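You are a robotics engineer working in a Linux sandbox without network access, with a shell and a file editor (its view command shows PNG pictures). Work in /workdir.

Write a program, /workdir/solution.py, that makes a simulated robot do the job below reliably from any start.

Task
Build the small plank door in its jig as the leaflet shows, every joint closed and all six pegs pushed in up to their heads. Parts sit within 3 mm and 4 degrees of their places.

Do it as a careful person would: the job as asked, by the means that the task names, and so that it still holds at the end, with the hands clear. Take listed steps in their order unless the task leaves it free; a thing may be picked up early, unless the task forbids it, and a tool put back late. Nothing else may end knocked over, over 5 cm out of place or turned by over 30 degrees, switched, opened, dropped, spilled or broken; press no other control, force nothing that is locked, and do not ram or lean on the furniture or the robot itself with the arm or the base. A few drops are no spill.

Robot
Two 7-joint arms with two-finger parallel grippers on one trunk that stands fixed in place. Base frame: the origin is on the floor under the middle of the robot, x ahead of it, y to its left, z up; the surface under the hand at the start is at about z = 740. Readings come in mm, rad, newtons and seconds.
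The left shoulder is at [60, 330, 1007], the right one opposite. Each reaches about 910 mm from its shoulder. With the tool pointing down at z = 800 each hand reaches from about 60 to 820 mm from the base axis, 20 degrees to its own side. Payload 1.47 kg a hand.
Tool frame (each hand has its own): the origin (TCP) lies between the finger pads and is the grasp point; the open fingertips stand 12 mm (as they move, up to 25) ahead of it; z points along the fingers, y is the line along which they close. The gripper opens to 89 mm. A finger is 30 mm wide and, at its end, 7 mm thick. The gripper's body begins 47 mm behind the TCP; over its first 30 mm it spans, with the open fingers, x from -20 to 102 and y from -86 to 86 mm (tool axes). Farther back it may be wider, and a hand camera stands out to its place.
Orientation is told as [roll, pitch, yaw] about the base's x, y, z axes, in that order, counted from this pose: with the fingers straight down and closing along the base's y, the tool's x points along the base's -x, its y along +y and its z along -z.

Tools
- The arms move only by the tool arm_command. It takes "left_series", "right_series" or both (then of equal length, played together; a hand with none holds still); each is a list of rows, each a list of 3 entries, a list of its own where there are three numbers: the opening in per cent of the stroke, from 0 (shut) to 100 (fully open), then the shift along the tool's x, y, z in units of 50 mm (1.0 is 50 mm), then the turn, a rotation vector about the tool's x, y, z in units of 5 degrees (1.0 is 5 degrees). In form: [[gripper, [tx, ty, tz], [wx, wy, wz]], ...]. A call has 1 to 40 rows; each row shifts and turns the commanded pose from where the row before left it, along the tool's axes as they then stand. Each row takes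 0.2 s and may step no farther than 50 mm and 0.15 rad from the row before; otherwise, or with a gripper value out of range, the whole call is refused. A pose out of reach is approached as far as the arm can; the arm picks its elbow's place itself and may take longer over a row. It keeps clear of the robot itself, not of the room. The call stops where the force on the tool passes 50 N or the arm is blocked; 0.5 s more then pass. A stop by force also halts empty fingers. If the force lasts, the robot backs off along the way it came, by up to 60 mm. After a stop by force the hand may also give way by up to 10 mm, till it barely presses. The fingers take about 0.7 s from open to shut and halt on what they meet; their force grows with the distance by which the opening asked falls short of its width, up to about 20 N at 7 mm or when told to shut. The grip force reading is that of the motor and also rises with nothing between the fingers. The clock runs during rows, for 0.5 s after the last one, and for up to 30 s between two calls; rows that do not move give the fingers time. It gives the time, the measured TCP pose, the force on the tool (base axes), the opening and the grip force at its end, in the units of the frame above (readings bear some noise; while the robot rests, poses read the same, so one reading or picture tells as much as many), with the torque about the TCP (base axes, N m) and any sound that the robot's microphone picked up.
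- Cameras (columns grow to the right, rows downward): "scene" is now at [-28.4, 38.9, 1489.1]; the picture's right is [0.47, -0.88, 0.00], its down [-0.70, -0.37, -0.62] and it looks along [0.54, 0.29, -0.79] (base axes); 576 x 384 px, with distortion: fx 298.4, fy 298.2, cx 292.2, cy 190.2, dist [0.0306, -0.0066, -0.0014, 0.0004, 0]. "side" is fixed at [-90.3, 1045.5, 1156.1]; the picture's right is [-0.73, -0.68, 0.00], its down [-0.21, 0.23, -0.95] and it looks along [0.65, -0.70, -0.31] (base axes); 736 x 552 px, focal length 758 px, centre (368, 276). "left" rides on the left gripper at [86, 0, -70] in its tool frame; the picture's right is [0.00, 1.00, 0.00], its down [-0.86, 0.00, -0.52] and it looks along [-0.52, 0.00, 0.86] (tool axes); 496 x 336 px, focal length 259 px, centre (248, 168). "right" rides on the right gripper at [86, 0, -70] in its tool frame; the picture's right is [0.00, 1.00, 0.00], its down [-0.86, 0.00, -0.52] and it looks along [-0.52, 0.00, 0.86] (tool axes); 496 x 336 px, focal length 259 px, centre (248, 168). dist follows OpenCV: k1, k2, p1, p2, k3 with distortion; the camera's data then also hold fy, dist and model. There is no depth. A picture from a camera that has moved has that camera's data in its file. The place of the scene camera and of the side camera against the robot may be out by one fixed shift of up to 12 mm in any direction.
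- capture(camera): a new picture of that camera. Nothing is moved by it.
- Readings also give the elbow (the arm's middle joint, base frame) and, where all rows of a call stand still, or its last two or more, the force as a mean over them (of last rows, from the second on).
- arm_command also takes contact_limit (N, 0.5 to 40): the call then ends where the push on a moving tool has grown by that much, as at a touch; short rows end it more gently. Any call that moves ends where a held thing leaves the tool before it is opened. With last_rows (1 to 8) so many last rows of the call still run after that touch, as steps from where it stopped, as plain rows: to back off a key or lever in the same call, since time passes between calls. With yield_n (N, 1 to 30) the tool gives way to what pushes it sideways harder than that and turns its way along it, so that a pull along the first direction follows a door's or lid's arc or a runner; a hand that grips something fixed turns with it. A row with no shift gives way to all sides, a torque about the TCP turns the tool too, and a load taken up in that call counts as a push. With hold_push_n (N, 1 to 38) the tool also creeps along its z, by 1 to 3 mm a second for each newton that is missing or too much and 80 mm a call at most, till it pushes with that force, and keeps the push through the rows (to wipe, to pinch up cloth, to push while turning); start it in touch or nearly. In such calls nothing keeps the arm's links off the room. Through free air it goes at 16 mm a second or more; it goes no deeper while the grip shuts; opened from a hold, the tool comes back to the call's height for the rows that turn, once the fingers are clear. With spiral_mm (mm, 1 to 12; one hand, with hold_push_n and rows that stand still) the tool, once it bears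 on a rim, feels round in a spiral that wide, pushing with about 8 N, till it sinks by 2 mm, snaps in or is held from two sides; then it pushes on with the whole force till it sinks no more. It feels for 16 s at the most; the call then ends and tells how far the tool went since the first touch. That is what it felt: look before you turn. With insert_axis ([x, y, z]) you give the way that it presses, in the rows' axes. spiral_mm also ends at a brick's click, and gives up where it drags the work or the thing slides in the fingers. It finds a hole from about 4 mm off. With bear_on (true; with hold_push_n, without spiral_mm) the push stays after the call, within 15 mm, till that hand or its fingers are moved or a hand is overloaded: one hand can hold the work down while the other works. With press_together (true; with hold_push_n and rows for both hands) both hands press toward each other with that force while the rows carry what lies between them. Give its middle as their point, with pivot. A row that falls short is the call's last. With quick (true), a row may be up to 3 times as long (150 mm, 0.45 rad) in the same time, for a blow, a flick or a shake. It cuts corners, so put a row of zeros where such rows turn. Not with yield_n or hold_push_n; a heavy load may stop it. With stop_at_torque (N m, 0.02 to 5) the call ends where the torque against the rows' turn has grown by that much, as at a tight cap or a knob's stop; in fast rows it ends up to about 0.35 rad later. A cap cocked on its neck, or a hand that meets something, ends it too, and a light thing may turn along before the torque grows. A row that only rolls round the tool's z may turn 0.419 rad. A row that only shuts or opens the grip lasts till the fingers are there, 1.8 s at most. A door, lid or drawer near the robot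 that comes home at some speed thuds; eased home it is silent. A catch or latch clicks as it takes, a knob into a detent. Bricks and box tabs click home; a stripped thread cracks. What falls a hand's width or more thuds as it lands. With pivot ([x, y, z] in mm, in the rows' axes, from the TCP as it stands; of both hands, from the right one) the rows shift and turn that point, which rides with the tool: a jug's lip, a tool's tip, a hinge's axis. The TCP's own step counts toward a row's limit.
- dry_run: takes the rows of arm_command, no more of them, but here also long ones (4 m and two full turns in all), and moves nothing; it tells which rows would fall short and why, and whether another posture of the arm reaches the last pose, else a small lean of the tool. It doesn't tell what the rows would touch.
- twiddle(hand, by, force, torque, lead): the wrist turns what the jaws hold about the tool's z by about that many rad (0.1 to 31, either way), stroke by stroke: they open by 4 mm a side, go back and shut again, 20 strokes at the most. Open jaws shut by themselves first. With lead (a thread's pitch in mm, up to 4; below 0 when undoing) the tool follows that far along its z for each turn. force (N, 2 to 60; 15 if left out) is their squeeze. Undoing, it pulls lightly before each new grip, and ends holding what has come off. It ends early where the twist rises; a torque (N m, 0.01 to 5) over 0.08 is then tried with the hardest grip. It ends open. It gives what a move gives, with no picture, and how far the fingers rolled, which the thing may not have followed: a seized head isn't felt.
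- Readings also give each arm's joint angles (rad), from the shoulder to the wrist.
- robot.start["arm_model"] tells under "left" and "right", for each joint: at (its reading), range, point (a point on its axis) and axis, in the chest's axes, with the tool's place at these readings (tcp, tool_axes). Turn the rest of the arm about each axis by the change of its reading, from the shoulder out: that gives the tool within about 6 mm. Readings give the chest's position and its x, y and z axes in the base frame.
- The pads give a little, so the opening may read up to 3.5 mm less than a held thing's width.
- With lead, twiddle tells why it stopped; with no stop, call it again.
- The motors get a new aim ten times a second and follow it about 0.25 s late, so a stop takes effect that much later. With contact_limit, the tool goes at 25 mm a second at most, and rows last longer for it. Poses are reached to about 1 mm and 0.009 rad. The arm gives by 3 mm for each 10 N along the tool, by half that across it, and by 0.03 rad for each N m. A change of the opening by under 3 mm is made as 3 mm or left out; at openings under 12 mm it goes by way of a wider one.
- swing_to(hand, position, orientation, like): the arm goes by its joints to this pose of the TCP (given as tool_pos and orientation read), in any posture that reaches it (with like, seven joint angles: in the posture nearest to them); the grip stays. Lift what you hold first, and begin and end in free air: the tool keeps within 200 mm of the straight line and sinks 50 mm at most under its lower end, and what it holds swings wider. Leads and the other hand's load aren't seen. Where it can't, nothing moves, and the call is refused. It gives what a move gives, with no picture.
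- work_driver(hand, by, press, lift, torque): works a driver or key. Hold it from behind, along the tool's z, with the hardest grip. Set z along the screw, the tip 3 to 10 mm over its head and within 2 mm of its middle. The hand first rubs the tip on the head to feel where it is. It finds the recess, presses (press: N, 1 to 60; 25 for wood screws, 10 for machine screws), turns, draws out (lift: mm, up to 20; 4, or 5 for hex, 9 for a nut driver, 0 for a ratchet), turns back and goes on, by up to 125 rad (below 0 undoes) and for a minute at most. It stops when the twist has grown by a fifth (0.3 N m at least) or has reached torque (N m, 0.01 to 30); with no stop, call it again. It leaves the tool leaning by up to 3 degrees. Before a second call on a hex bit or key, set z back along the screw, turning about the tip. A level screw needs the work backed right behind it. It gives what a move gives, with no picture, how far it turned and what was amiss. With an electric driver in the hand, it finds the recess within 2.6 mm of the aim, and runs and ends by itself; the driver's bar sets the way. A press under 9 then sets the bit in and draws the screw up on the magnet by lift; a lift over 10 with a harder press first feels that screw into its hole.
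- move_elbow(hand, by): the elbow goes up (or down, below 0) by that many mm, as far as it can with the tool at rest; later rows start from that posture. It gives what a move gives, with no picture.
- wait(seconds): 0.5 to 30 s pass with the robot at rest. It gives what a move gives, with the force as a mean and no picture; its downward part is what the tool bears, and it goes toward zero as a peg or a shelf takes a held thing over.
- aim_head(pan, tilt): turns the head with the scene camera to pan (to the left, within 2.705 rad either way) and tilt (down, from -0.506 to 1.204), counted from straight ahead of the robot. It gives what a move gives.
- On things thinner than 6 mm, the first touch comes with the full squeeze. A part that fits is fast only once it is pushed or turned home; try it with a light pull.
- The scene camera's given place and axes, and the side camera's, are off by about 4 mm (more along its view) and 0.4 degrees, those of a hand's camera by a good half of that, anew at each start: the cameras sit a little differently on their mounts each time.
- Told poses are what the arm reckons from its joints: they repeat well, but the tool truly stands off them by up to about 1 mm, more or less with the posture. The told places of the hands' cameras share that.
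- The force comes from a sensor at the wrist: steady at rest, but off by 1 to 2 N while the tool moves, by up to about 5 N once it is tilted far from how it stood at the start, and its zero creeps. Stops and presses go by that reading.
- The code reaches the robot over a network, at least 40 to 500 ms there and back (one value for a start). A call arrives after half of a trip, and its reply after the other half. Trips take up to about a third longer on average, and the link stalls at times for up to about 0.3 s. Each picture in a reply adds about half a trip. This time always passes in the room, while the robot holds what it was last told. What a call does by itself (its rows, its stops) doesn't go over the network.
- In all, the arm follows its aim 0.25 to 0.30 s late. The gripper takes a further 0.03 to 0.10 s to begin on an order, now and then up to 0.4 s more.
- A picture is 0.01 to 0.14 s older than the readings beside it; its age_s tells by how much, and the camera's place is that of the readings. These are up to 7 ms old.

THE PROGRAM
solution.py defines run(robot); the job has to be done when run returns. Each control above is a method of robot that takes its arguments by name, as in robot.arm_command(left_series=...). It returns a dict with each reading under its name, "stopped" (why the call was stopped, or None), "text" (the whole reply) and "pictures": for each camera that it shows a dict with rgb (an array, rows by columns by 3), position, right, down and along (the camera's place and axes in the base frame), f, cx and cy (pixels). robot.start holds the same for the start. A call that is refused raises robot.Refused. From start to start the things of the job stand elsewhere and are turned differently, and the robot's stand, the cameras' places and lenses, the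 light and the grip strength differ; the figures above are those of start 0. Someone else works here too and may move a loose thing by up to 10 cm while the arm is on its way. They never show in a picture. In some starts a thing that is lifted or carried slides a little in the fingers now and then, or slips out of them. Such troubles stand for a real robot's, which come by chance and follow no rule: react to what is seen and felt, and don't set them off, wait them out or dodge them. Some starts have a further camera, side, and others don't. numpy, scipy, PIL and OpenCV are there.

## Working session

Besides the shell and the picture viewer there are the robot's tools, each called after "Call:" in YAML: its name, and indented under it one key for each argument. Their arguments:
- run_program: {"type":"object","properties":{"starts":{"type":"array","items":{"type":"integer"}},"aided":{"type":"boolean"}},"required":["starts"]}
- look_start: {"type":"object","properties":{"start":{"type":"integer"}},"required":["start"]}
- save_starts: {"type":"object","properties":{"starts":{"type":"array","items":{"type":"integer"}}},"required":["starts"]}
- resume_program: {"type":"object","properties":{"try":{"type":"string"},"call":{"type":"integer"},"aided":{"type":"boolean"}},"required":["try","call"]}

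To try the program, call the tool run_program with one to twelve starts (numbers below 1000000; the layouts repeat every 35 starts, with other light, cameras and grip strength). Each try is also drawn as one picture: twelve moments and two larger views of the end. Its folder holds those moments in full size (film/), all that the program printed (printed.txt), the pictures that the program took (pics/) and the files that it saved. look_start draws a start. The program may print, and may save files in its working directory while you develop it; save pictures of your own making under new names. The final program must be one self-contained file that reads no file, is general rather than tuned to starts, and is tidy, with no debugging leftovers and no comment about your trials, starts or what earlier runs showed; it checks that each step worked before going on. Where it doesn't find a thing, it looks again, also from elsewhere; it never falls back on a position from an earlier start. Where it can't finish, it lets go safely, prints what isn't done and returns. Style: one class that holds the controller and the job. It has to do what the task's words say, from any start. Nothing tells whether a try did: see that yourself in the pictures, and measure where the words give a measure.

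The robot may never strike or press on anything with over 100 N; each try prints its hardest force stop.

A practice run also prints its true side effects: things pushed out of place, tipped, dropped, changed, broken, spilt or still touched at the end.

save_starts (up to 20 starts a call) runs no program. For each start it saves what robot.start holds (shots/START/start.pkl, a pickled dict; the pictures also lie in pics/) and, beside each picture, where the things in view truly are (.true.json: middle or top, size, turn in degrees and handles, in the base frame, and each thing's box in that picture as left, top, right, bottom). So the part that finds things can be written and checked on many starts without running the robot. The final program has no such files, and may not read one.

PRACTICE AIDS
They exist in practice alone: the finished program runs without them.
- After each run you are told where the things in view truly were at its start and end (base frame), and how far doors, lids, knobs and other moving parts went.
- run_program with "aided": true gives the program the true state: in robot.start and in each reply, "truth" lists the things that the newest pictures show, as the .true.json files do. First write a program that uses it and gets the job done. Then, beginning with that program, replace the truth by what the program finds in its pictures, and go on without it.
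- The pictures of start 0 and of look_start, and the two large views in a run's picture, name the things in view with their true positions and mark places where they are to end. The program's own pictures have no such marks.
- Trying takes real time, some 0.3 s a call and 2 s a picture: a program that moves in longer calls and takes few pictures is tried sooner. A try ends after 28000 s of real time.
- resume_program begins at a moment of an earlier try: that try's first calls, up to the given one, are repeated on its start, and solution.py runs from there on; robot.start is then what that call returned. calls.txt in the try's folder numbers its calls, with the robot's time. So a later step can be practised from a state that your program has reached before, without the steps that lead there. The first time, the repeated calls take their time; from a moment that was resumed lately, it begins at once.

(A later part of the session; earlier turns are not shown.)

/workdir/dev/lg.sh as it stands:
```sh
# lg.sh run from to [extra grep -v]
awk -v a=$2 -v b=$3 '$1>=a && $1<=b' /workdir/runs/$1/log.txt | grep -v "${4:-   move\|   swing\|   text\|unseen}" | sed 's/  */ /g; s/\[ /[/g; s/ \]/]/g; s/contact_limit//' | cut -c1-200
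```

Call:
run_program:
  starts: [2,9,14,20,24,26,27,0,21,4]

```text
start 2: the program ran to its end; ended at 2150 s after 1024 calls; force stops 0; side effects: none; picture: runs/017_start2/film.png
truly, at the start (base frame, mm): door stile middle [438.0, 240.0, 760.0], turned 90.0 degrees; door stile middle [358.0, 306.0, 760.0], turned -90.0 degrees; end rail middle [705.0, 600.0, 751.0], turned -89.0 degrees; middle rail middle [751.0, 523.0, 810.0], turned -180.0 degrees; end rail middle [697.0, 395.0, 751.0], turned -23.0 degrees; door board middle [512.0, -80.0, 781.0], turned -90.0 degrees; door board middle [552.0, -80.0, 781.0], turned -90.0 degrees; door board middle [592.0, -80.0, 781.0], turned -90.0 degrees; door board middle [632.0, -80.0, 781.0], turned -90.0 degrees; oak peg middle [420.0, 579.0, 767.0], turned -90.0 degrees; oak peg middle [420.0, 541.0, 767.0], turned -90.0 degrees; oak peg middle [420.0, 503.0, 767.0], turned -90.0 degrees; oak peg middle [420.0, -41.0, 767.0], turned -90.0 degrees; oak peg middle [420.0, -79.0, 767.0], turned -90.0 degrees; oak peg middle [420.0, -117.0, 767.0], turned -90.0 degrees; brass lever middle [520.0, -250.0, 759.0], turned -90.0 degrees
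truly, at the end (base frame, mm): door stile middle [572.0, 240.0, 790.0], turned 90.0 degrees; door stile middle [572.0, 240.0, 950.0], turned -90.0 degrees; end rail middle [572.0, 405.0, 870.0], turned -90.0 degrees; middle rail middle [572.0, 240.0, 870.0], turned 90.0 degrees; end rail middle [572.0, 75.0, 870.0], turned 90.0 degrees; door board middle [572.0, 325.0, 836.0], turned 90.0 degrees; door board middle [572.0, 155.0, 836.0], turned 90.0 degrees; door board middle [572.0, 155.0, 902.0], turned -90.0 degrees; door board middle [572.0, 325.0, 902.0], turned 90.0 degrees; oak peg middle [569.0, 240.0, 952.0], turned 90.0 degrees; oak peg middle [569.0, 405.0, 952.0], turned -90.0 degrees; oak peg middle [568.0, 405.0, 786.0], turned -90.0 degrees; oak peg middle [568.0, 75.0, 786.0], turned -90.0 degrees; oak peg middle [569.0, 75.0, 952.0], turned -90.0 degrees; oak peg middle [568.0, 239.0, 786.0], turned -90.0 degrees; dead bolt middle [372.0, -548.0, 747.0], turned -90.0 degrees

start 9: the program ran to its end; ended at 1812 s after 874 calls; force stops 0; side effects: none; picture: runs/017_start9/film.png
truly, at the start (base frame, mm): door stile middle [521.0, 128.0, 760.0], turned 90.0 degrees; door stile middle [424.0, 253.0, 760.0], turned -97.0 degrees; end rail middle [547.0, 711.0, 751.0], turned -87.0 degrees; middle rail middle [520.0, 358.0, 782.0], turned 67.0 degrees; end rail middle [726.0, 647.0, 751.0], turned 5.0 degrees; door board middle [562.0, -30.0, 781.0], turned -90.0 degrees; door board middle [602.0, -30.0, 781.0], turned -90.0 degrees; door board middle [642.0, -30.0, 781.0], turned -90.0 degrees; door board middle [682.0, -30.0, 781.0], turned -90.0 degrees; oak peg middle [470.0, 629.0, 767.0], turned -90.0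 degrees; oak peg middle [470.0, 591.0, 767.0], turned -90.0 degrees; oak peg middle [470.0, 553.0, 767.0], turned -90.0 degrees; oak peg middle [470.0, 9.0, 767.0], turned -90.0 degrees; oak peg middle [470.0, -29.0, 767.0], turned -90.0 degrees; oak peg middle [470.0, -67.0, 767.0], turned -90.0 degrees; brass lever middle [570.0, -200.0, 759.0], turned -90.0 degrees
truly, at the end (base frame, mm): door stile middle [622.0, 290.0, 790.0], turned 90.0 degrees; door stile middle [622.0, 290.0, 950.0], turned 90.0 degrees; end rail middle [622.0, 456.0, 870.0], turned -90.0 degrees; middle rail middle [622.0, 291.0, 870.0], turned -90.0 degrees; end rail middle [622.0, 125.0, 870.0], turned 90.0 degrees; door board middle [622.0, 375.0, 836.0], turned -90.0 degrees; door board middle [622.0, 205.0, 836.0], turned -90.0 degrees; door board middle [622.0, 376.0, 902.0], turned 90.0 degrees; door board middle [622.0, 205.0, 902.0], turned 90.0 degrees; oak peg middle [618.0, 455.0, 786.0], turned -89.0 degrees; oak peg middle [618.0, 291.0, 786.0], turned -90.0 degrees; oak peg middle [618.0, 125.0, 786.0], turned -90.0 degrees; oak peg middle [619.0, 290.0, 952.0], turned -90.0 degrees; oak peg middle [618.0, 126.0, 952.0], turned -90.0 degrees; oak peg middle [619.0, 455.0, 953.0], turned -90.0 degrees; dead bolt middle [422.0, -498.0, 747.0], turned -90.0 degrees

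start 14: the program ran to its end; ended at 2297 s after 1034 calls; force stops 0; side effects: none; picture: runs/017_start14/film.png
truly, at the start (base frame, mm): door stile middle [519.0, 250.0, 760.0], turned -90.0 degrees; door stile middle [453.0, 202.0, 760.0], turned -91.0 degrees; end rail middle [598.0, 161.0, 751.0], turned 174.0 degrees; middle rail middle [790.0, 647.0, 751.0], turned 44.0 degrees; end rail middle [493.0, 630.0, 751.0], turned 133.0 degrees; door board middle [612.0, -80.0, 781.0], turned -90.0 degrees; door board middle [652.0, -80.0, 781.0], turned -90.0 degrees; door board middle [692.0, -80.0, 781.0], turned -90.0 degrees; door board middle [732.0, -80.0, 781.0], turned -90.0 degrees; oak peg middle [520.0, 579.0, 767.0], turned -90.0 degrees; oak peg middle [520.0, 541.0, 767.0], turned -90.0 degrees; oak peg middle [520.0, 503.0, 767.0], turned -90.0 degrees; oak peg middle [520.0, -41.0, 767.0], turned -90.0 degrees; oak peg middle [520.0, -79.0, 767.0], turned -90.0 degrees; oak peg middle [520.0, -117.0, 767.0], turned -90.0 degrees
truly, at the end (base frame, mm): door stile middle [671.0, 241.0, 790.0], turned -90.0 degrees; door stile middle [672.0, 241.0, 950.0], turned 90.0 degrees; end rail middle [672.0, 76.0, 870.0], turned 90.0 degrees; middle rail middle [672.0, 241.0, 870.0], turned -90.0 degrees; end rail middle [672.0, 406.0, 870.0], turned -89.0 degrees; door board middle [672.0, 327.0, 836.0], turned -90.0 degrees; door board middle [672.0, 157.0, 836.0], turned -90.0 degrees; door board middle [672.0, 156.0, 902.0], turned -90.0 degrees; door board middle [672.0, 326.0, 902.0], turned 90.0 degrees; oak peg middle [668.0, 406.0, 786.0], turned -89.0 degrees; oak peg middle [668.0, 241.0, 786.0], turned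 -90.0 degrees; oak peg middle [668.0, 75.0, 786.0], turned -90.0 degrees; oak peg middle [669.0, 76.0, 952.0], turned -90.0 degrees; oak peg middle [669.0, 241.0, 952.0], turned 90.0 degrees; oak peg middle [668.0, 405.0, 952.0], turned -90.0 degrees; dead bolt middle [472.0, -548.0, 747.0], turned -90.0 degrees

start 20: the program ran to its end; ended at 1849 s after 856 calls; force stops 0; side effects: none; picture: runs/017_start20/film.png
truly, at the start (base frame, mm): door stile middle [548.0, 255.0, 760.0], turned 83.0 degrees; door stile middle [447.0, 260.0, 760.0], turned -96.0 degrees; end rail middle [527.0, 650.0, 751.0], turned 44.0 degrees; middle rail middle [785.0, 497.0, 751.0], turned 177.0 degrees; end rail middle [539.0, 468.0, 788.0], turned 109.0 degrees; door board middle [612.0, -80.0, 781.0], turned -90.0 degrees; door board middle [652.0, -80.0, 781.0], turned -90.0 degrees; door board middle [692.0, -80.0, 781.0], turned -90.0 degrees; door board middle [732.0, -80.0, 781.0], turned -90.0 degrees; oak peg middle [520.0, 579.0, 767.0], turned -90.0 degrees; oak peg middle [520.0, 541.0, 767.0], turned -90.0 degrees; oak peg middle [520.0, 502.0, 767.0], turned -90.0 degrees; oak peg middle [520.0, -41.0, 767.0], turned -90.0 degrees; oak peg middle [520.0, -79.0, 767.0], turned -90.0 degrees; oak peg middle [520.0, -117.0, 767.0], turned -90.0 degrees; dead bolt middle [472.0, -548.0, 747.0], turned -90.0 degrees
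truly, at the end (base frame, mm): door stile middle [671.0, 241.0, 790.0], turned 90.0 degrees; door stile middle [672.0, 241.0, 950.0], turned 90.0 degrees; end rail middle [672.0, 76.0, 870.0], turned 90.0 degrees; middle rail middle [672.0, 241.0, 870.0], turned -90.0 degrees; end rail middle [672.0, 406.0, 870.0], turned -90.0 degrees; door board middle [672.0, 326.0, 836.0], turned 90.0 degrees; door board middle [672.0, 156.0, 836.0], turned -90.0 degrees; door board middle [672.0, 326.0, 902.0], turned -90.0 degrees; door board middle [672.0, 156.0, 902.0], turned -90.0 degrees; oak peg middle [668.0, 406.0, 786.0], turned -90.0 degrees; oak peg middle [668.0, 240.0, 786.0], turned -89.0 degrees; oak peg middle [668.0, 75.0, 786.0], turned -90.0 degrees; oak peg middle [669.0, 406.0, 952.0], turned -90.0 degrees; oak peg middle [669.0, 241.0, 952.0], turned -89.0 degrees; oak peg middle [669.0, 76.0, 952.0], turned -90.0 degrees; dead bolt middle [472.0, -548.0, 747.0], turned -90.0 degrees

start 24: the program ran to its end; ended at 1756 s after 848 calls; force stops 0; side effects: none; picture: runs/017_start24/film.png
truly, at the start (base frame, mm): door stile middle [540.0, 263.0, 760.0], turned -95.0 degrees; door stile middle [456.0, 306.0, 760.0], turned -87.0 degrees; end rail middle [770.0, 430.0, 776.0], turned -149.0 degrees; middle rail middle [766.0, 439.0, 754.0], turned 30.0 degrees; end rail middle [771.0, 713.0, 751.0], turned -149.0 degrees; door board middle [612.0, -30.0, 781.0], turned -90.0 degrees; door board middle [652.0, -30.0, 781.0], turned -90.0 degrees; door board middle [692.0, -30.0, 781.0], turned -90.0 degrees; door board middle [732.0, -30.0, 781.0], turned -90.0 degrees; oak peg middle [520.0, 629.0, 767.0], turned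 -90.0 degrees; oak peg middle [520.0, 591.0, 767.0], turned -90.0 degrees; oak peg middle [520.0, 553.0, 767.0], turned -90.0 degrees; oak peg middle [520.0, 9.0, 767.0], turned -90.0 degrees; oak peg middle [520.0, -29.0, 767.0], turned -90.0 degrees; oak peg middle [520.0, -67.0, 767.0], turned -90.0 degrees; brass lever middle [620.0, -200.0, 759.0], turned -90.0 degrees
truly, at the end (base frame, mm): door stile middle [672.0, 290.0, 790.0], turned -90.0 degrees; door stile middle [672.0, 289.0, 950.0], turned -90.0 degrees; end rail middle [672.0, 124.0, 870.0], turned 90.0 degrees; middle rail middle [672.0, 290.0, 870.0], turned -90.0 degrees; end rail middle [672.0, 454.0, 870.0], turned -90.0 degrees; door board middle [672.0, 375.0, 836.0], turned 90.0 degrees; door board middle [672.0, 204.0, 836.0], turned 90.0 degrees; door board middle [672.0, 204.0, 902.0], turned 90.0 degrees; door board middle [672.0, 374.0, 902.0], turned -90.0 degrees; oak peg middle [668.0, 125.0, 786.0], turned -90.0 degrees; oak peg middle [668.0, 290.0, 786.0], turned -90.0 degrees; oak peg middle [668.0, 455.0, 786.0], turned -90.0 degrees; oak peg middle [669.0, 455.0, 952.0], turned -90.0 degrees; oak peg middle [669.0, 290.0, 952.0], turned -90.0 degrees; oak peg middle [669.0, 125.0, 952.0], turned -90.0 degrees; dead bolt middle [472.0, -498.0, 747.0], turned -90.0 degrees

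start 26: the program ran to its end; ended at 1938 s after 904 calls; force stops 0; side effects: none; picture: runs/017_start26/film.png
truly, at the start (base frame, mm): door stile middle [428.0, 247.0, 760.0], turned -87.0 degrees; door stile middle [313.0, 270.0, 760.0], turned -99.0 degrees; end rail middle [646.0, 350.0, 751.0], turned 8.0 degrees; middle rail middle [592.0, 765.0, 751.0], turned 180.0 degrees; end rail middle [514.0, 771.0, 751.0], turned 160.0 degrees; door board middle [462.0, -80.0, 781.0], turned -90.0 degrees; door board middle [502.0, -80.0, 781.0], turned -90.0 degrees; door board middle [542.0, -80.0, 781.0], turned -90.0 degrees; door board middle [582.0, -80.0, 781.0], turned -90.0 degrees; oak peg middle [370.0, 579.0, 767.0], turned -90.0 degrees; oak peg middle [370.0, 541.0, 767.0], turned -90.0 degrees; oak peg middle [370.0, 503.0, 767.0], turned -90.0 degrees; oak peg middle [370.0, -41.0, 767.0], turned -90.0 degrees; oak peg middle [370.0, -79.0, 767.0], turned -90.0 degrees; oak peg middle [370.0, -117.0, 767.0], turned -90.0 degrees; brass lever middle [470.0, -249.0, 759.0], turned -90.0 degrees
truly, at the end (base frame, mm): door stile middle [521.0, 240.0, 790.0], turned -90.0 degrees; door stile middle [522.0, 240.0, 950.0], turned 90.0 degrees; end rail middle [522.0, 75.0, 870.0], turned 90.0 degrees; middle rail middle [522.0, 240.0, 870.0], turned 90.0 degrees; end rail middle [522.0, 405.0, 870.0], turned -90.0 degrees; door board middle [522.0, 155.0, 836.0], turned -90.0 degrees; door board middle [522.0, 326.0, 836.0], turned 90.0 degrees; door board middle [522.0, 155.0, 902.0], turned -90.0 degrees; door board middle [522.0, 325.0, 902.0], turned 90.0 degrees; oak peg middle [518.0, 405.0, 787.0], turned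 -90.0 degrees; oak peg middle [519.0, 406.0, 952.0], turned -90.0 degrees; oak peg middle [518.0, 75.0, 952.0], turned -90.0 degrees; oak peg middle [518.0, 240.0, 786.0], turned -90.0 degrees; oak peg middle [518.0, 74.0, 786.0], turned -90.0 degrees; oak peg middle [519.0, 240.0, 952.0], turned -90.0 degrees; dead bolt middle [322.0, -548.0, 747.0], turned -90.0 degrees

start 27: the program ran to its end; ended at 1674 s after 765 calls; force stops 0; side effects: none; picture: runs/017_start27/film.png
truly, at the start (base frame, mm): door stile middle [381.0, 478.0, 760.0], turned 89.0 degrees; door stile middle [514.0, 255.0, 760.0], turned -86.0 degrees; end rail middle [722.0, 590.0, 760.0], turned 70.0 degrees; middle rail middle [536.0, 742.0, 751.0], turned -125.0 degrees; end rail middle [731.0, 361.0, 751.0], turned -173.0 degrees; door board middle [562.0, -30.0, 781.0], turned -90.0 degrees; door board middle [602.0, -30.0, 781.0], turned -90.0 degrees; door board middle [642.0, -30.0, 781.0], turned -90.0 degrees; door board middle [682.0, -30.0, 781.0], turned -90.0 degrees; oak peg middle [470.0, 629.0, 767.0], turned -90.0 degrees; oak peg middle [470.0, 591.0, 767.0], turned -90.0 degrees; oak peg middle [470.0, 553.0, 767.0], turned -90.0 degrees; oak peg middle [470.0, 9.0, 767.0], turned -90.0 degrees; oak peg middle [470.0, -29.0, 767.0], turned -90.0 degrees; oak peg middle [470.0, -67.0, 767.0], turned -90.0 degrees; brass lever middle [570.0, -200.0, 759.0], turned -90.0 degrees
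truly, at the end (base frame, mm): door stile middle [622.0, 290.0, 790.0], turned 90.0 degrees; door stile middle [622.0, 291.0, 950.0], turned -90.0 degrees; end rail middle [622.0, 456.0, 870.0], turned -90.0 degrees; middle rail middle [622.0, 291.0, 870.0], turned 90.0 degrees; end rail middle [622.0, 126.0, 870.0], turned 90.0 degrees; door board middle [622.0, 376.0, 836.0], turned 90.0 degrees; door board middle [622.0, 205.0, 836.0], turned -90.0 degrees; door board middle [622.0, 205.0, 902.0], turned 90.0 degrees; door board middle [622.0, 375.0, 902.0], turned -90.0 degrees; oak peg middle [618.0, 456.0, 786.0], turned -90.0 degrees; oak peg middle [618.0, 290.0, 786.0], turned -90.0 degrees; oak peg middle [618.0, 125.0, 786.0], turned -90.0 degrees; oak peg middle [619.0, 126.0, 952.0], turned -90.0 degrees; oak peg middle [619.0, 290.0, 952.0], turned -90.0 degrees; oak peg middle [619.0, 455.0, 952.0], turned -90.0 degrees; dead bolt middle [422.0, -498.0, 747.0], turned -90.0 degrees

start 0: the program ran to its end; ended at 1757 s after 745 calls; force stops 0; side effects: none; picture: runs/017_start0/film.png
truly, at the start (base frame, mm): 
truly, at the end (base frame, mm): door stile middle [522.0, 340.0, 790.0], turned -90.0 degrees; door stile middle [522.0, 340.0, 950.0], turned -90.0 degrees; end rail middle [522.0, 505.0, 870.0], turned -90.0 degrees; middle rail middle [522.0, 340.0, 870.0], turned 90.0 degrees; end rail middle [522.0, 175.0, 870.0], turned 90.0 degrees; door board middle [522.0, 255.0, 836.0], turned -90.0 degrees; door board middle [522.0, 425.0, 836.0], turned 90.0 degrees; door board middle [522.0, 255.0, 902.0], turned -90.0 degrees; door board middle [522.0, 426.0, 902.0], turned -90.0 degrees; oak peg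 middle [518.0, 504.0, 786.0], turned -90.0 degrees; oak peg middle [519.0, 505.0, 952.0], turned -90.0 degrees; oak peg middle [519.0, 174.0, 953.0], turned -90.0 degrees; oak peg middle [518.0, 174.0, 786.0], turned -90.0 degrees; oak peg middle [518.0, 339.0, 786.0], turned -90.0 degrees; oak peg middle [519.0, 339.0, 952.0], turned -89.0 degrees; dead bolt middle [322.0, -448.0, 747.0], turned -90.0 degrees

start 21: the program ran to its end; ended at 1825 s after 789 calls; force stops 0; side effects: none; picture: runs/017_start21/film.png
truly, at the start (base frame, mm): 
truly, at the end (base frame, mm): 
Not done: board, stile, peg, peg, peg, peg, peg, peg (the right hand can't take the board)

start 4: the program ran to its end; ended at 2027 s after 866 calls; force stops 0; side effects: none; picture: runs/017_start4/film.png
truly, at the start (base frame, mm): 
truly, at the end (base frame, mm): door stile middle [672.0, 340.0, 790.0], turned 90.0 degrees; door stile middle [672.0, 341.0, 950.0], turned 90.0 degrees; end rail middle [672.0, 506.0, 870.0], turned -89.0 degrees; middle rail middle [672.0, 341.0, 870.0], turned -90.0 degrees; end rail middle [672.0, 176.0, 870.0], turned 90.0 degrees; door board middle [672.0, 426.0, 836.0], turned -90.0 degrees; door board middle [672.0, 256.0, 836.0], turned 90.0 degrees; door board middle [672.0, 256.0, 902.0], turned 90.0 degrees; door board middle [672.0, 426.0, 902.0], turned -90.0 degrees; oak peg middle [668.0, 175.0, 786.0], turned -89.0 degrees; oak peg middle [668.0, 506.0, 786.0], turned -90.0 degrees; oak peg middle [668.0, 341.0, 786.0], turned -90.0 degrees; oak peg middle [669.0, 506.0, 952.0], turned -90.0 degrees; oak peg middle [668.0, 341.0, 952.0], turned -90.0 degrees; oak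 peg middle [669.0, 176.0, 952.0], turned -90.0 degrees; dead bolt middle [472.0, -448.0, 747.0], turned -90.0 degrees
```

```bash
cd /workdir; python3 dev/sm.py '017_*'
```

```text
0: |S+.|M+.|Er+.|none|push|E+.|B++.|B++(2.5,3.4)|B++(2.5,3.8)p0.7.|B++.|S+.|P+.|P+.|P+.|P++(0.2,11.2)p-17.0.|P+.|P+........ END 1913s cpu 186 calls 745
2: |S+.|M+.|E+.|E+.|B++(3.0,61.0)p0.6(2.3,4.1)|B++.|B++.|B++(2.2,3.8)p0.6(2.7,4.4)|S++.|P+.|P <1256 v124 fingers met something beside the p> |P+.|P+(0.2,12.7)p-18.6.|P+.|P+(0.3,12.1)p-18.4.|P+++ <1798 v175 peg isn't in its place>  <1942 v206 part can be taken> |push <2017 v216 fingers didn't land on the peg>  <2026 v218 peg isn't where it was> |P+(0.4,16.1)p-18.6.....(0.4,5.5)p-18.2..(0.2,4.8)p-18.6. END 2347s cpu 205 calls 1024
4: |S+.|M+.|none|E+.|none|pushg|E+g(40.4,198.3) <863 v63 end rail doesn't sit right> |E+.|B++.|B++.|B++.|B++.|S+.|P+.|P---------+(0.3,6.9)p-0.2.|P+.|P+.|P <1807 v172 fingers met something beside the p> |P++(0.1,15.5)p-9.9.|P+(0.1,11.2)p-17.3.....(0.5,5.8)p-18.9... END 2143s cpu 248 calls 866
9: |S <413 v23 stile slipped out> |S+.|E+.|E+.|M+.|B++(2.4,3.5)p-0.1(2.6,3.4)|B++(3.2,61.1)p0.2.|B++(2.7,4.2)p0.4(2.2,29.9)p0.4(3.0,3.9)|B++(2.5,3.8)p0.8.|S+.|P+.|P--+.|P+.|P+.|P <1760 v175 fingers met something beside the p> |P+(0.2,16.2)p-18.5.|P<>|P+(0.3,13.3)p-19.0........ END 2046s cpu 166 calls 874
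14: |S-+.|none|push <523 v33 arm didn't get to its goal> |E+.|Mr+.|E+.|B++.|B++.|B++.|none|B+|B+-+.|S+.|P+.|Prr-+.|P+.|P+.|P++ <1763 v174 peg isn't in its place> |P++++++++++(0.3,15.7)p-19.1.|P+(0.3,9.1)p-17.2.(0.8,2.0)(0.9,1.6)...(0.5,5.5)p-18.7... END 2400s cpu 217 calls 1034
20: |S+(2.7,4.3)p0.0(0.5,1.5)|none|push|M+. <616 v45 end rail isn't where it was> |E+.|E+.|B++(2.2,3.6)p0.8.|B++(2.5,3.5)p0.9.|B+++.|none|B+|B++.|S+.|P+.|P-+.|P+.|P+(0.2,10.6)p-19.5.|P <1779 v183 fingers met something beside the p> |P+.|P+........ END 1950s cpu 174 calls 856
21: |S+.|none|push|M+.|E--+.|E+.|B++.|B++(2.3,3.7)p0.7(2.3,3.4)|B++(2.1,30.7)p0.9(2.9,3.9)|B---------+------------- <1323 v124 board doesn't enter its place>  <1360 v126 board isn't where it was> |none|push <1486 v147 fingers didn't land on the board>  <1500 v149 board isn't where it was> |none <1573 v160 right hand can't take the board> |none<>r|none<>|none<>|none<>|none|B <1836 v184 board slipped out> |none <1910 v195 part can be taken> |none <1960 v201 right hand can't take the board>  END 1966s cpu 270 calls 789
24: missing |S+.|none|push|E+.|M+. <763 v76 end rail isn't where it was> |E+.|B++.|B++.|B++.|B++.|S+.|P+.|P+.|P+.|P+.|P+(0.4,10.4)p-15.8.|P+(0.3,11.0)p-18.2.......(0.6,2.5)p-18.7. END 1911s cpu 169 calls 848
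26: |S++--+(2.8,5.0)p-0.7.|E <530 v39 arm didn't get up into free air> <><><><><><><>|E+.|M+.|E+.|B++.|B++(2.3,3.9)p0.3.|B++.|B-++++++++++++ <1323 v117 board doesn't enter its place>  <1355 v119 board isn't where it was> |B++(2.9,3.9)p0.3.|S+.|P+.|P+.|P+.|P--+.|P+.|P+........ END 2187s cpu 204 calls 904
27: |S+-+.|E+.|E+.|Mr+.|B++.|B++.|B++.|B++.|S+.|P+.|P+.|P---------+.|P+.|P+(0.3,10.8)p-19.6.|P <1727 v168 fingers met something beside the p> |P+.....(0.4,3.1)p-17.3... END 1930s cpu 148 calls 765
```

View /workdir/runs/017_start21/film.png

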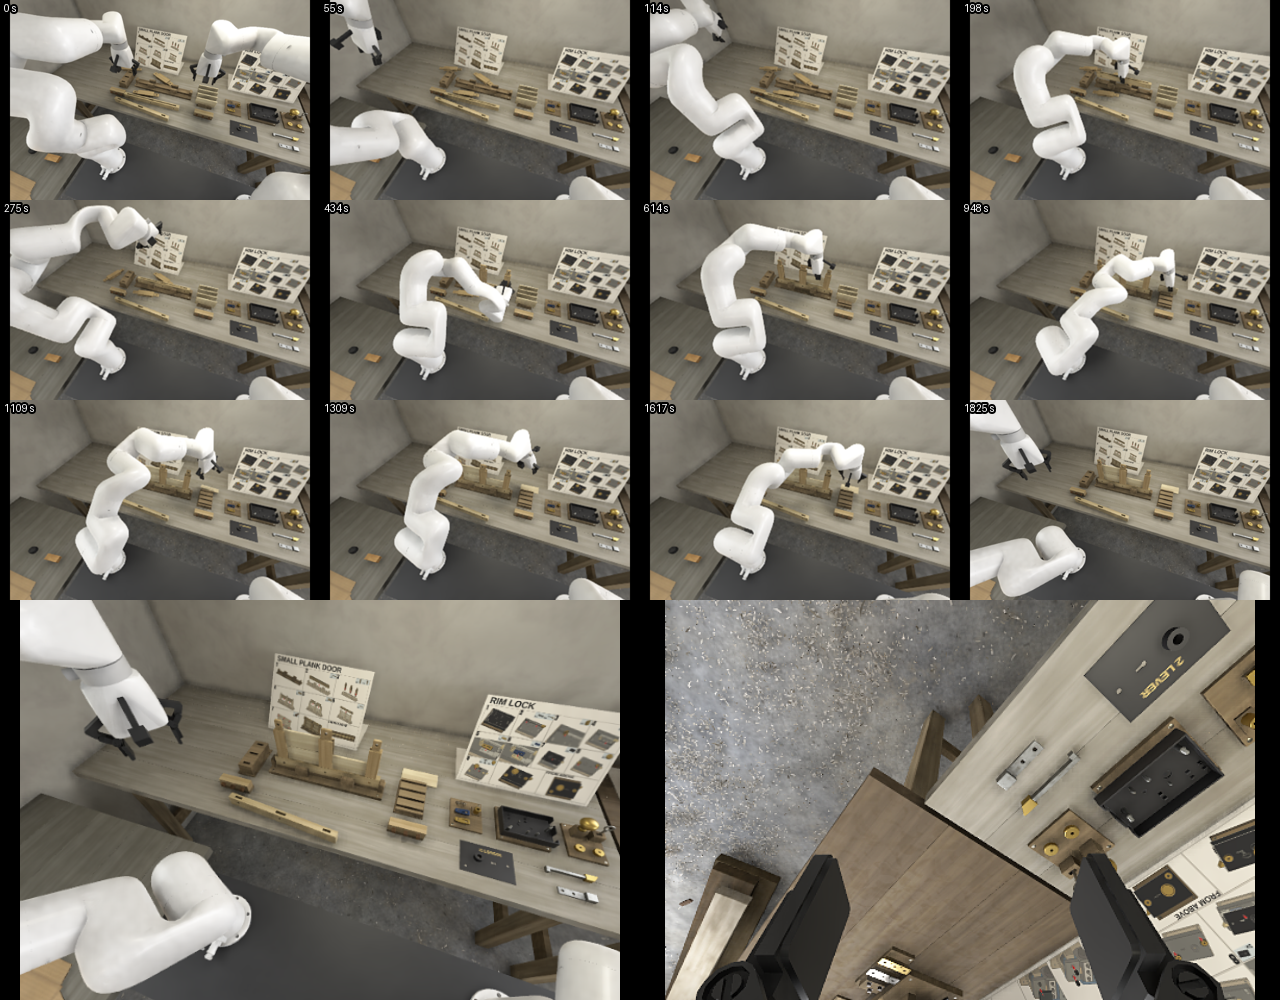

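```bash
cd /workdir; grep -n "PLAN\|SETBACK" runs/017_start21/log.txt | cut -c1-230; sh dev/lg.sh 017_start21 1020 1130 "   swing\|   text\|unseen" | cut -c1-170 | head -90
```

```text
98:  379 PLAN stile at [472. 279. 760.] -> [622. 239. 790.] cost -1.7 ease 1.00 w 22/36 pick [-0. -0. 91.] home [-0.  0. 90.] short 0 grip [0. 0. 8.] n17
146:  447 PLAN none end rail [754.2  581.36 751.02]
168:  497 PLAN middle rail at [723. 273. 751.] -> [622. 239. 870.] cost 0.2 ease 0.39 w 50/64 pick [ 9. -4. 64.] home [ -0. -80. 180.] short 0 grip [-16.  -1.   5.] n37
221:  580 PLAN end rail at [639. 675. 751.] -> [622.  74. 870.] cost 0.2 ease 0.34 w 40/54 pick [ -0.   0. -24.] home [ -0. -90. 180.] short 0 grip [-15.  -0. -10.] n48
297:  687 PLAN end rail at [533. 344. 751.] -> [622. 404. 870.] cost 0.2 ease 0.53 w 40/47 pick [20.  2. 97.] home [ -0. -70. 180.] short 0 grip [-20.  -0. -31.] n37
353:  770 PLAN board at [562. -81. 781.] -> [622. 154. 836.] cost -0.6 ease 1.00 w 8/22 pick [-10.  -0.  90.] home [-10.  -0.  90.] short 20 grip [  1. -18.  42.] n26
411:  859 PLAN board at [602. -80. 781.] -> [622. 324. 836.] cost -0.6 ease 1.00 w 8/22 pick [-10.   0.  90.] home [-10.  -0.  90.] short 20 grip [ -0. -18.  42.] n31
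490:  992 PLAN board at [642. -81. 781.] -> [622. 324. 902.] cost -1.4 ease 0.50 w 8/22 pick [ 0.  0. 90.] home [  0.   0. -90.] short 0 grip [ -0. -22.  19.] n46
567: 1122 PLAN board at [681. -81. 781.] -> [622. 154. 902.] cost -0.8 ease 0.34 w 8/22 pick [-20.   1.  90.] home [ 20.  -0. -90.] short 0 grip [ 1. 13. 23.] n46
755: 1323 SETBACK the board doesn't enter its place
775: 1360 SETBACK the board isn't where it was
808: 1409 PLAN none board [723.74 -97.88 756.8 ]
856: 1486 SETBACK the fingers didn't land on the board
868: 1500 SETBACK the board isn't where it was
899: 1541 PLAN none board [734.01 -99.32 743.1 ]
909: 1573 SETBACK the right hand can't take the board
920: 1587 PLAN none board [734.47 -99.22 743.1 ]
930: 1615 SETBACK the right hand can't take the board
949: 1637 PLAN none board [733.6  -99.04 742.96]
968: 1679 SETBACK the right hand can't take the board
979: 1692 PLAN none board [733.81 -99.41 742.6 ]
989: 1718 SETBACK the right hand can't take the board
1000: 1731 PLAN none board [733.87 -98.9  742.52]
1010: 1766 SETBACK the right hand can't take the board
1023: 1786 PLAN none board [734.26 -99.07 742.79]
1035: 1819 PLAN board at [734. -98. 743.] -> [561. -81. 813.] cost -7.4 ease 0.75 w 66/80 pick [ 0.  0. 90.] home [ -0. -90. 180.] short 0 grip [-19.  -0.  54.] n35
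1048: 1836 SETBACK the board slipped out
1085: 1892 PLAN none board [ 733.63 -100.42  742.72]
1093: 1910 SETBACK no part can be taken
1102: 1920 PLAN none board [ 733.27 -100.46  742.55]
1119: 1960 SETBACK the right hand can't take the board
 1020 move [621.62 301.95 1050.12] miss [0.55 0.42 0.18 -0. 0.26 -0.04] F [0.1 -0.1 -0.4] [0.01 -0.01 -0.02] 8.1 [-0.76 0.51 1.12 1.41 -0.46 1.5 1.91]
 1021 view 89
 1023 move [621.62 301.95 1026.12] miss [-0.05 0.62 0.18 -0. 0.26 -0.04] F [0.2 0.3 -0.3] [-0.05 0. -0.02] 8.1 {'': 5} [-0.78 0.51 1.11 1.48 -0.46 1.43 1.92]
 1023 view 90
 1025 move [621.62 301.95 1024.12] miss [-0.15 0.52 -0.02 -0. 0.26 -0.04] F [0.1 0.2 -0.4] [-0.03 0. -0.01] 8.1 [-0.79 0.51 1.11 1.49 -0.46 1.43 1.92]
 1029 move [621.62 301.95 1013.12] miss [-0.05 0.42 0.48 -0. 0.26 -0.04] F [0.1 0.2 -0.2] [-0.01 0.01 -0.02] 8.1 {'': 5} [-0.79 0.51 1.1 1.51 -0.46 1.4 1.92]
 1029 probe 100 [0. 0. 0.] True level 93.4
 1033 move [621.62 301.95 987.12] miss [-0.05 0.32 -0.42 -0. 0.26 -0.04] F [-0.2 0.3 -0.5] [-0.05 -0.05 -0.02] 8.1 {'': 12} [-0.81 0.53 1.11 1.58 -0.48 1.33 1.94]
 1034 view 91
 1036 move [621.62 301.95 985.12] miss [-0.15 0.52 -0.22 -0. 0.26 -0.04] F [0. 0.2 -0.3] [0. -0.02 -0.02] 8.1 [-0.81 0.54 1.11 1.58 -0.49 1.33 1.94]
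 1041 move [621.62 301.95 974.12] miss [-0.05 0.32 0.18 -0. 0.26 -0.04] F [0.4 0.2 -0.3] [0.01 0.03 -0.02] 8.1 {'': 5} [-0.81 0.54 1.1 1.61 -0.49 1.3 1.94]
 1041 probe 61 [0. 0. 0.] True level 54.1
 1050 move [621.62 301.95 924.12] miss [-0.05 0.52 -0.52 -0. 0.26 -0.04] F [0.5 0.4 -0.2] [-0.05 0.02 -0.02] 8.1 {'': 12} [-0.8 0.59 1.06 1.7 -0.55 1.19 1.98]
 1054 move [621.62 301.95 899.12] miss [0.1 -0.29 21.48 0.28 0.14 -0.04] F [0.3 0.6 1.] [-0.04 0.02 -0.03] 8.1 {'': 12} stopped in row 13 (left hand): the force on the to
 1054 home level 0.4 short 0
 1055 move [621.8 301.9 920.6] miss [0.3 0.9 0. 0. 0. 0.] F [0.4 0.2 0.] [-0.01 0.04 -0.02] 21.8 [-0.8 0.58 1.06 1.71 -0.55 1.17 1.98]
 1060 move [621.8 301.9 1055.6] miss [0.2 0.7 -0.2 -0. -0. 0.] F [-0.2 0. -0.4] [0. -0.04 -0.03] 21.8 {'': 15} [-0.75 0.49 1.09 1.4 -0.43 1.5 1.9]
 1062 move [460.69 311.54 1129.63] miss [0.64 0.2 0.67 -0.29 -0. 0.] F [0.2 0.2 0.] [-0.02 0.01 -0.02] 21.8 [-1.15 -0.46 0.9 1.81 0.36 1.63 1.29]
 1065 move [553.1 316.07 1036.24] miss [-0.14 0.13 -0.53 -0.06 -0.18 -0.22] F [-0.3 0.7 0.1] [-0.05 -0.05 -0.06] 88.8 [-0.45 -0.3 0.46 2.3 0.15 0.65 1.68]
 1066 view 92
 1068 move [550.82 325.2 1129.63] miss [-0.38 -0.03 -0.48 0.05 -0.18 -0.22] F [-0.3 0.2 0.2] [0.01 -0.06 -0.03] 88.8 [-0.46 -0.34 0.41 2.06 0.15 0.92 1.65]
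 1073 move [572.48 225.42 1005.59] miss [0.39 0.52 -0.76 -0.15 0.05 -0.12] F [-0.6 -0.8 0.6] [0.06 -0.01 -0.02] 88.8 [-1.62 -0.28 2.02 1.94 -0.62 1.1 2.7]
 1074 view 93
 1074 track middle rail 246 [0.65] [622.01 239.18 869.28] [0.25 0.4 -0.3 0.07 0.17 0.2]
 1074 track end rail 192 [0.6] [621.71 403.7 869.56] [0.49 -0.27 0.35 -0.03 0.18 -0.05]
 1075 track board 55 [0. 0.52 0.48 0.09 0.41 0.38 0.59 0.52 0.21 0.2 0.17 0.18 0.35 0.43 0.28 0.32 0.32 0.23 0.13 0.19] [620.15 323.64 931.82] [1.71 0.25 30.38 0.27 0.23 
 1075 inspect board [-1.71 -0.25 30.38 -0.27 -0.23 0.22] [2.1 30.71]
 1078 move [621.86 323.9 1024.35] miss [0.3 0.26 -0.25 -0. 0.11 -0.1] F [-0.1 -0.1 -0.1] [0.03 -0.02 -0.02] 0.0 [-2.43 -0.41 2.25 1.5 0.33 1.38 1.37]
 1080 move [621.86 323.9 995.35] miss [0.3 -0.04 -0.05 -0. 0.11 -0.1] F [-0.2 0. 0.1] [0.01 -0.04 -0.01] 0.0 {'': 8} [-2.41 -0.43 2.24 1.57 0.34 1.31 1.35]
 1086 move [621.86 323.9 957.54] miss [0.4 -0.05 1.56 0.11 0.11 -0.09] F [-0.1 0.3 3.4] [0.03 -0.03 -0.03] 0.0 {'': np.float64(22.932119703803558)} [-2.41 -0.45 2.27 1.65
 1093 move [621.86 323.9 937.64] miss [0.08 -5.15 21.75 1.31 0. -0.1] F [-0.5 -0.8 2.5] [-0.03 -0.03 -0.02] 0.0 {'': np.float64(22.932119703803558)} stopped in row 18 (le
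 1093 pressed 0.8624204256528856
 1100 move [621.86 323.9 1024.35] miss [-0.2 1.05 -2.05 -0.17 -0. -0.21] F [0.1 0.3 -0.2] [-0.03 0. -0.01] 0.0 [-2.41 -0.43 2.22 1.5 0.34 1.39 1.36]
 1103 move [551.48 316.08 1066.18] miss [-0.42 1.37 -1.51 -0.01 0.06 -0.16] F [-0.2 0.3 0.] [0. -0.06 -0.04] 88.8 [-2.21 0.43 2.37 2.22 -0.53 0.82 2.17]
 1103 view 94
 1105 move [570.88 225.43 1035.52] miss [0.25 1.47 -0.84 0.11 -0.17 -0.23] F [-1.1 -0.9 0.3] [0.09 -0.07 -0.07] 88.8 [-2.1 -0.12 2.59 1.89 -0.78 1.26 2.76]
 1106 view 95
 1106 track middle rail 233 [0.67] [622.4 238.83 869.47] [0.38 -0.35 0.19 0.09 -0. 0.06]
 1106 track end rail 186 [0.64] [622. 403.71 869.66] [0.29 -0.01 -0.1 0.06 -0.29 -0.04]
 1107 track board 56 [0. 0.66 0.19 0.33 0.37 0.46 0.43 0.53 0.18 0.13 0.1 0.36 0.36 0.42 0.19 0.21 0.23 0.11 0.17 0.21] [620.14 323.01 905.15] [2.2 0.63 3.56 -0.23 0.96 0
 1107 inspect board [-2.2 -0.63 3.56 0.23 -0.96 0.03] [2.9 3.9]
 1107 CHECKPOINT 386 view 96
 1109 move [520.53 384.37 1129.63] miss [0.49 1.88 -1.66 0.05 0.03 -0.2] F [-1.1 -0.6 0.5] [0.05 -0.06 -0.09] 88.8 [-2.13 0.38 2.5 2.07 -1.03 1.41 2.57]
 1116 move [613.51 -128.1 853.36] miss [-0.49 0.02 -0.65 0.02 -0.04 0.13] F [-1. 0.2 0.3] [0.01 -0.1 -0.08] 88.8 [0.47 1.04 0.77 1.13 -1.41 1.36 2.55]
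 1116 view 96
 1120 move [638.89 -73.66 868.03] miss [-0.37 0.13 -0.38 -0.01 0.2 0.09] F [-0.1 0.7 -0.1] [-0.07 -0.05 -0.03] 88.8 [-0.02 1.08 1.12 1.25 -1.06 1.15 1.28]
 1121 view 97
 1121 track board 70 [0.67] [681.31 -81.21 781.07] [-0.11 -0.52 0.99 -0.26 1.16 -0.01]
 1122 PLAN board at [681. -81. 781.] -> [622. 154. 902.] cost -0.8 ease 0.34 w 8/22 pick [-20. 1. 90.] home [20. -0. -90.] short 0 grip [1. 13. 23.] n46
 1125 move [437.17 91.57 1129.63] miss [-0.67 -0.18 -0.28 0.1 -0.08 0.05] F [0.1 0.7 -0.1] [-0.07 -0.01 -0.05] 88.8 [-1.11 0.74 2.18 1.89 -0.72 1.51 1.31]
```

```bash
cd /workdir; sh dev/lg.sh 017_start21 1126 1200 "   swing\|   text" | sed 's/stopped in row/S/; s/(left hand).*to / /' | cut -c1-150 | head -60; sh dev/lg.sh 017_start21 1200 1365 | cut -c1-120 | grep -v view
```

```text
 1133 move [681.8 -94.49 864.09] miss [-0. 0.41 -0.61 -0.03 0.09 0.09] F [0.1 1. 0.1] [-0.12 -0.03 -0.02] 69.9 [0.53 1.13 -0.05 0.65 0.38 1.23 -1.16]
 1133 view 98
 1133 track board 46 [0.7] [681.08 -81.26 780.99] [-0.23 -0.05 -0.08 -0.01 -0.05 0.09]
 1135 move [681.8 -94.49 864.09] miss [-0.04 0.31 -0.52 -0.03 0.09 0.09] F [0.2 1. 0.1] [-0.11 -0.02 -0.03] 21.5 [0.53 1.13 -0.05 0.65 0.38 1.22 -1.16
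 1137 move [681.57 -94.53 804.01] miss [0.3 1.13 0.12 0.05 0.1 0.02] F [-0.1 0.6 -0.1] [-0.08 -0.04 -0.01] 21.5 {'': 8} [0.53 1.18 -0.03 0.74 0.39 1.1
 1138 view 99
 1138 track board 28 [0.54] [681.03 -81.26 780.96] [-0.05 -0. -0.03 0.01 -0.01 0.02]
 1140 move [681.57 -94.53 804.01] miss [0.37 1.13 -0.06 0.05 0.1 0.02] F [0. 0.6 0.] [-0.07 -0.07 -0.02] 8.1 [0.53 1.18 -0.03 0.74 0.39 1.1 -1.21]
 1145 move [681.57 -94.53 879.01] miss [0.43 0.65 -0.8 0.05 0.1 0.02] F [0.4 0.5 -0.3] [-0.06 0.02 -0.05] 8.1 {'': 25} [0.52 1.13 -0.03 0.61 0.36 1.26
 1146 view 100
 1157 move [622.45 166.72 1054.68] miss [-0.07 -0.34 -0.64 0.21 -0.2 -0.27] F [-0.4 -0.5 -0.3] [0.08 -0.04 -0.03] 8.1 [0.89 0.64 -0.8 1.1 0.09 1.63 1.
 1157 view 101
 1160 move [622.45 166.72 1030.68] miss [0.41 -0.44 -0.79 0.06 -0.2 0.15] F [-0.6 -0.4 0.] [0.06 -0.07 -0.05] 8.1 {'': 5} [0.91 0.63 -0.8 1.18 0.09 1.
 1161 view 102
 1162 track middle rail 66 [0.51 0.44] [622.12 238.81 869.45] [-0.28 -0.02 -0.02 0.01 -0.16 -0.05]
 1162 track end rail unseen 0
 1164 move [622.17 166.7 1028.67] miss [0.3 -0.42 -0.82 0.13 -0.2 -0.04] F [-0.6 -0.5 0.] [0.07 -0.07 -0.04] 8.1 [0.92 0.63 -0.8 1.19 0.09 1.55 1.77]
 1167 move [622.17 166.7 1017.67] miss [-2.5 -0.76 7.31 0.24 -0.49 0.12] F [-0.6 -1. 0.8] [0.11 -0.05 -0.04] 8.1 {'': 5} S 8 (left hand): the force on
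 1167 probe 100 [0. 0. 0.] False level 100.6
 1169 move [622.9 166.5 1030.78] miss [-0.16 0.9 -0.14 -0.36 0.57 -0.11] F [-0.5 -0.4 -0.3] [0.06 -0.07 -0.04] 8.1 {'': 25} [0.93 0.64 -0.83 1.18 0.11
 1170 view 103
 1171 track middle rail 68 [0.49 0.43] [621.95 238.84 869.47] [-0.16 0.03 0.01 -0.01 -0.07 -0.03]
 1171 track end rail unseen 0
 1173 move [620.02 166.73 1028.68] miss [-0.27 0.43 0.25 -0.29 0.71 -0.31] F [-0.7 -0.5 -0.3] [0.07 -0.1 -0.06] 8.1 [0.93 0.62 -0.83 1.2 0.12 1.56 1.7
 1176 move [620.02 166.73 1017.68] miss [-2.65 0.14 7.78 -0.06 0.2 -0.14] F [-0.5 -0.7 0.7] [0.12 -0.04 -0.03] 8.1 {'': 5} S 8 (left hand): the force 
 1176 probe 100 [-2. 0. 0.] False level 101.3
 1178 move [619.9 166.6 1030.63] miss [-0.15 0. 0.12 -0. 0. -0.] F [-0.3 -0.5 -0.3] [0.09 -0.05 -0.04] 8.1 {'': 25} [0.94 0.63 -0.83 1.2 0.11 1.56 1.7
 1179 view 104
 1179 track middle rail 66 [0.49 0.42] [622.12 238.95 869.48] [0.17 0.11 0.01 -0.03 0.1 -0.02]
 1179 track end rail unseen 0
 1181 move [624.18 166.79 1028.69] miss [0.05 0.08 -0.18 -0.1 0.2 -0.03] F [-0.5 -0.6 -0.5] [0.1 -0.06 -0.04] 8.1 [0.92 0.64 -0.82 1.18 0.12 1.56 1.76
 1185 move [624.18 166.79 1017.69] miss [-2.76 0.08 7.52 -0.03 -0.2 0.07] F [-0.6 -0.6 0.4] [0.1 -0.05 -0.04] 8.1 {'': 5} S 9 (left hand): the force o
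 1185 probe 100 [2. -0. 0.] False level 101.0
 1186 move [624.1 166.8 1030.73] miss [-0.37 0. 0.15 -0.27 0.74 -0.06] F [-0.4 -0.2 -0.2] [0.03 -0.06 -0.04] 8.1 {'': 25} [0.91 0.64 -0.82 1.17 0.12 1
 1187 view 105
 1188 track middle rail 68 [0.48 0.41] [622.09 238.71 869.47] [-0.03 -0.24 -0.01 0.11 -0.07 -0.03]
 1188 track end rail unseen 0
 1189 move [622.12 169.12 1028.67] miss [-0.94 0.22 -0.29 -0.28 0.54 -0.03] F [-0.3 0. -0.3] [0.02 -0.03 -0.03] 8.1 [0.92 0.63 -0.82 1.2 0.11 1.56 1.7
 1192 move [622.12 169.12 1017.67] miss [-3.64 -0.14 8.83 -0.28 0.42 -0.03] F [-0.4 -0.4 1.1] [0.12 -0.02 -0.02] 8.1 {'': 5} S 8 (left hand): the forc
 1192 probe 100 [0. 2.5 0.] False level 102.6
 1193 move [622.3 169.6 1030.57] miss [0.26 0.2 -0.73 0. 0.06 -0.] F [-0.3 -0.5 -0.2] [0.08 -0.05 -0.03] 8.1 {'': 25} [0.92 0.63 -0.82 1.19 0.11 1.56 
 1194 view 106
 1195 track middle rail 64 [0.51 0.44] [621.97 238.82 869.46] [-0.12 0.11 -0.02 -0.06 -0.02 -0.01]
 1195 track end rail unseen 0
 1196 move [622.02 164.2 1028.67] miss [-0.28 0.83 -0.7 0.14 0.31 0.07] F [-0.4 -0.2 0.] [0.02 -0.04 -0.04] 8.1 [0.93 0.63 -0.82 1.2 0.11 1.55 1.77]
 1199 move [622.02 164.2 1017.67] miss [-2.22 0.1 6.78 0.18 0.2 -0.03] F [0. 0.1 1.2] [0.01 0.03 0.] 8.1 {'': 5} S 10 (left hand): the force on the to
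 1199 probe 100 [-0. -2.5 0.] False level 100.2
 1202 track middle rail 68 [0.51 0.44] [622.1 238.95 869.46] [0.13 0.12 0.01 -0.06 0.07 -0.03]
 1206 probe 100 [-2.5 3. 0.] False level 101.8
 1209 track middle rail 62 [0.53] [622.19 239.07 869.47] [0.1 0.13 0.01 -0.05 0.01 -0.03]
 1214 probe 100 [2.5 -3. 0.] False level 99.6
 1217 track middle rail 68 [0.5 0.43] [622.24 239.07 869.48] [0.05 -0.01 0. 0.01 -0.01 -0.01]
 1221 probe 100 [2.5 3. 0.] False level 102.3
 1223 track middle rail 64 [0.52 0.45] [622.09 238.96 869.45] [-0.15 -0.11 -0.03 0.06 -0.09 -0.01]
 1227 probe 100 [-2.5 -3. 0.] False level 100.1
 1230 track middle rail 67 [0.49 0.42] [622.3 238.89 869.44] [0.21 -0.07 -0.01 0.04 0.07 0.]
 1238 probe 100 [-4.5 0.01 0.] True level 92.9
 1248 probe 61 [-4.5 0.01 0.] False level 66.2
 1254 probe 61 [-6.5 0.01 0.] False level 65.4
 1259 probe 61 [-2.5 0. 0.] False level 65.5
 1261 FAILTRACK middle rail 66 [0.24 0.24] [622.02 238.79 869.42] [-0.28 -0.1 -0.01 0.07 -0.18 0.01]
 1267 probe 61 [-4.5 2.51 0.] False level 66.1
 1273 probe 61 [-4.5 -2.49 0.] False level 65.2
 1278 probe 61 [-7. 3.01 0.] False level 65.8
 1285 probe 61 [-2. -3. 0.] False level 65.4
 1287 FAILTRACK middle rail 67 [0.29 0.27] [622.54 238.95 869.46] [0.24 0.06 0.03 -0.04 0.2 -0.]
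 1293 probe 61 [-2. 3. 0.] False level 66.3
 1295 FAILTRACK middle rail 66 [0.3 0.23] [622.26 238.76 869.42] [-0.04 -0.13 -0.01 0.08 -0.02 -0.01]
 1299 probe 61 [-7. -2.99 0.] False level 64.5
 1306 probe 61 [-9. 0.01 0.] False level 64.5
 1311 probe 61 [0. 0. 0.] False level 66.0
 1312 FAILTRACK middle rail 67 [0.18 0.25] [621.71 238.87 869.45] [-0.59 -0.02 0.01 0.01 -0.4 0.]
 1317 probe 61 [-4.49 6.01 0.] False level 66.5
 1323 probe 61 [-4.51 -5.99 0.] False level 64.6
 1323 SETBACK the board doesn't enter its place
 1360 FAILTRACK board 106 [0.27 0.33] [683.69 -84.74 849.29] [3.14 -1.18 7.83 1.72 3.59 -0.51]
 1360 SETBACK the board isn't where it was
```

```bash
cd /workdir/dev; cat sh2.py | head -40; python3 sh2.py 3 1 017_start21:98 017_start21:99 017_start21:100 017_start21:101 017_start21:102 017_start21:112 017_start21:115 017_start21:92 017_start21:93
```

```text
from off import *
# sh2.py cols scale run:idx[t|n] ...   t: tones
S=make_solids(); ims=[]; lab=[]; C={}
for a in sys.argv[3:]:
    run,i=a.split(':'); mode=i.lstrip('0123456789'); i=int(i[:len(i)-len(mode)])
    if '_' not in run: run='*_start'+run
    if run not in C: C[run]=records(run)
    R=C[run]; v=view_of(R[i]); T=things_of(R[i+('a' in mode)]['things'],S)
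    ims.append(cv2.merge([np.uint8(v.tones[...,k]/MAP_SCALE*255*w) for k,w in ((0,.4),(1,1),(2,1))]) if 't' in mode else draw(v,[] if 'n' in mode else T,1)); lab.append(a)
    if float(sys.argv[2])>1: ims[-1]=cv2.resize(ims[-1],None,fx=float(sys.argv[2]),fy=float(sys.argv[2])) if 't' in mode else draw(v,[] if 'n' in mode else T,float(sys.argv[2]))
mont(ims,int(sys.argv[1]),'/workdir/view/a.png',min(1,float(sys.argv[2])),lab)
```

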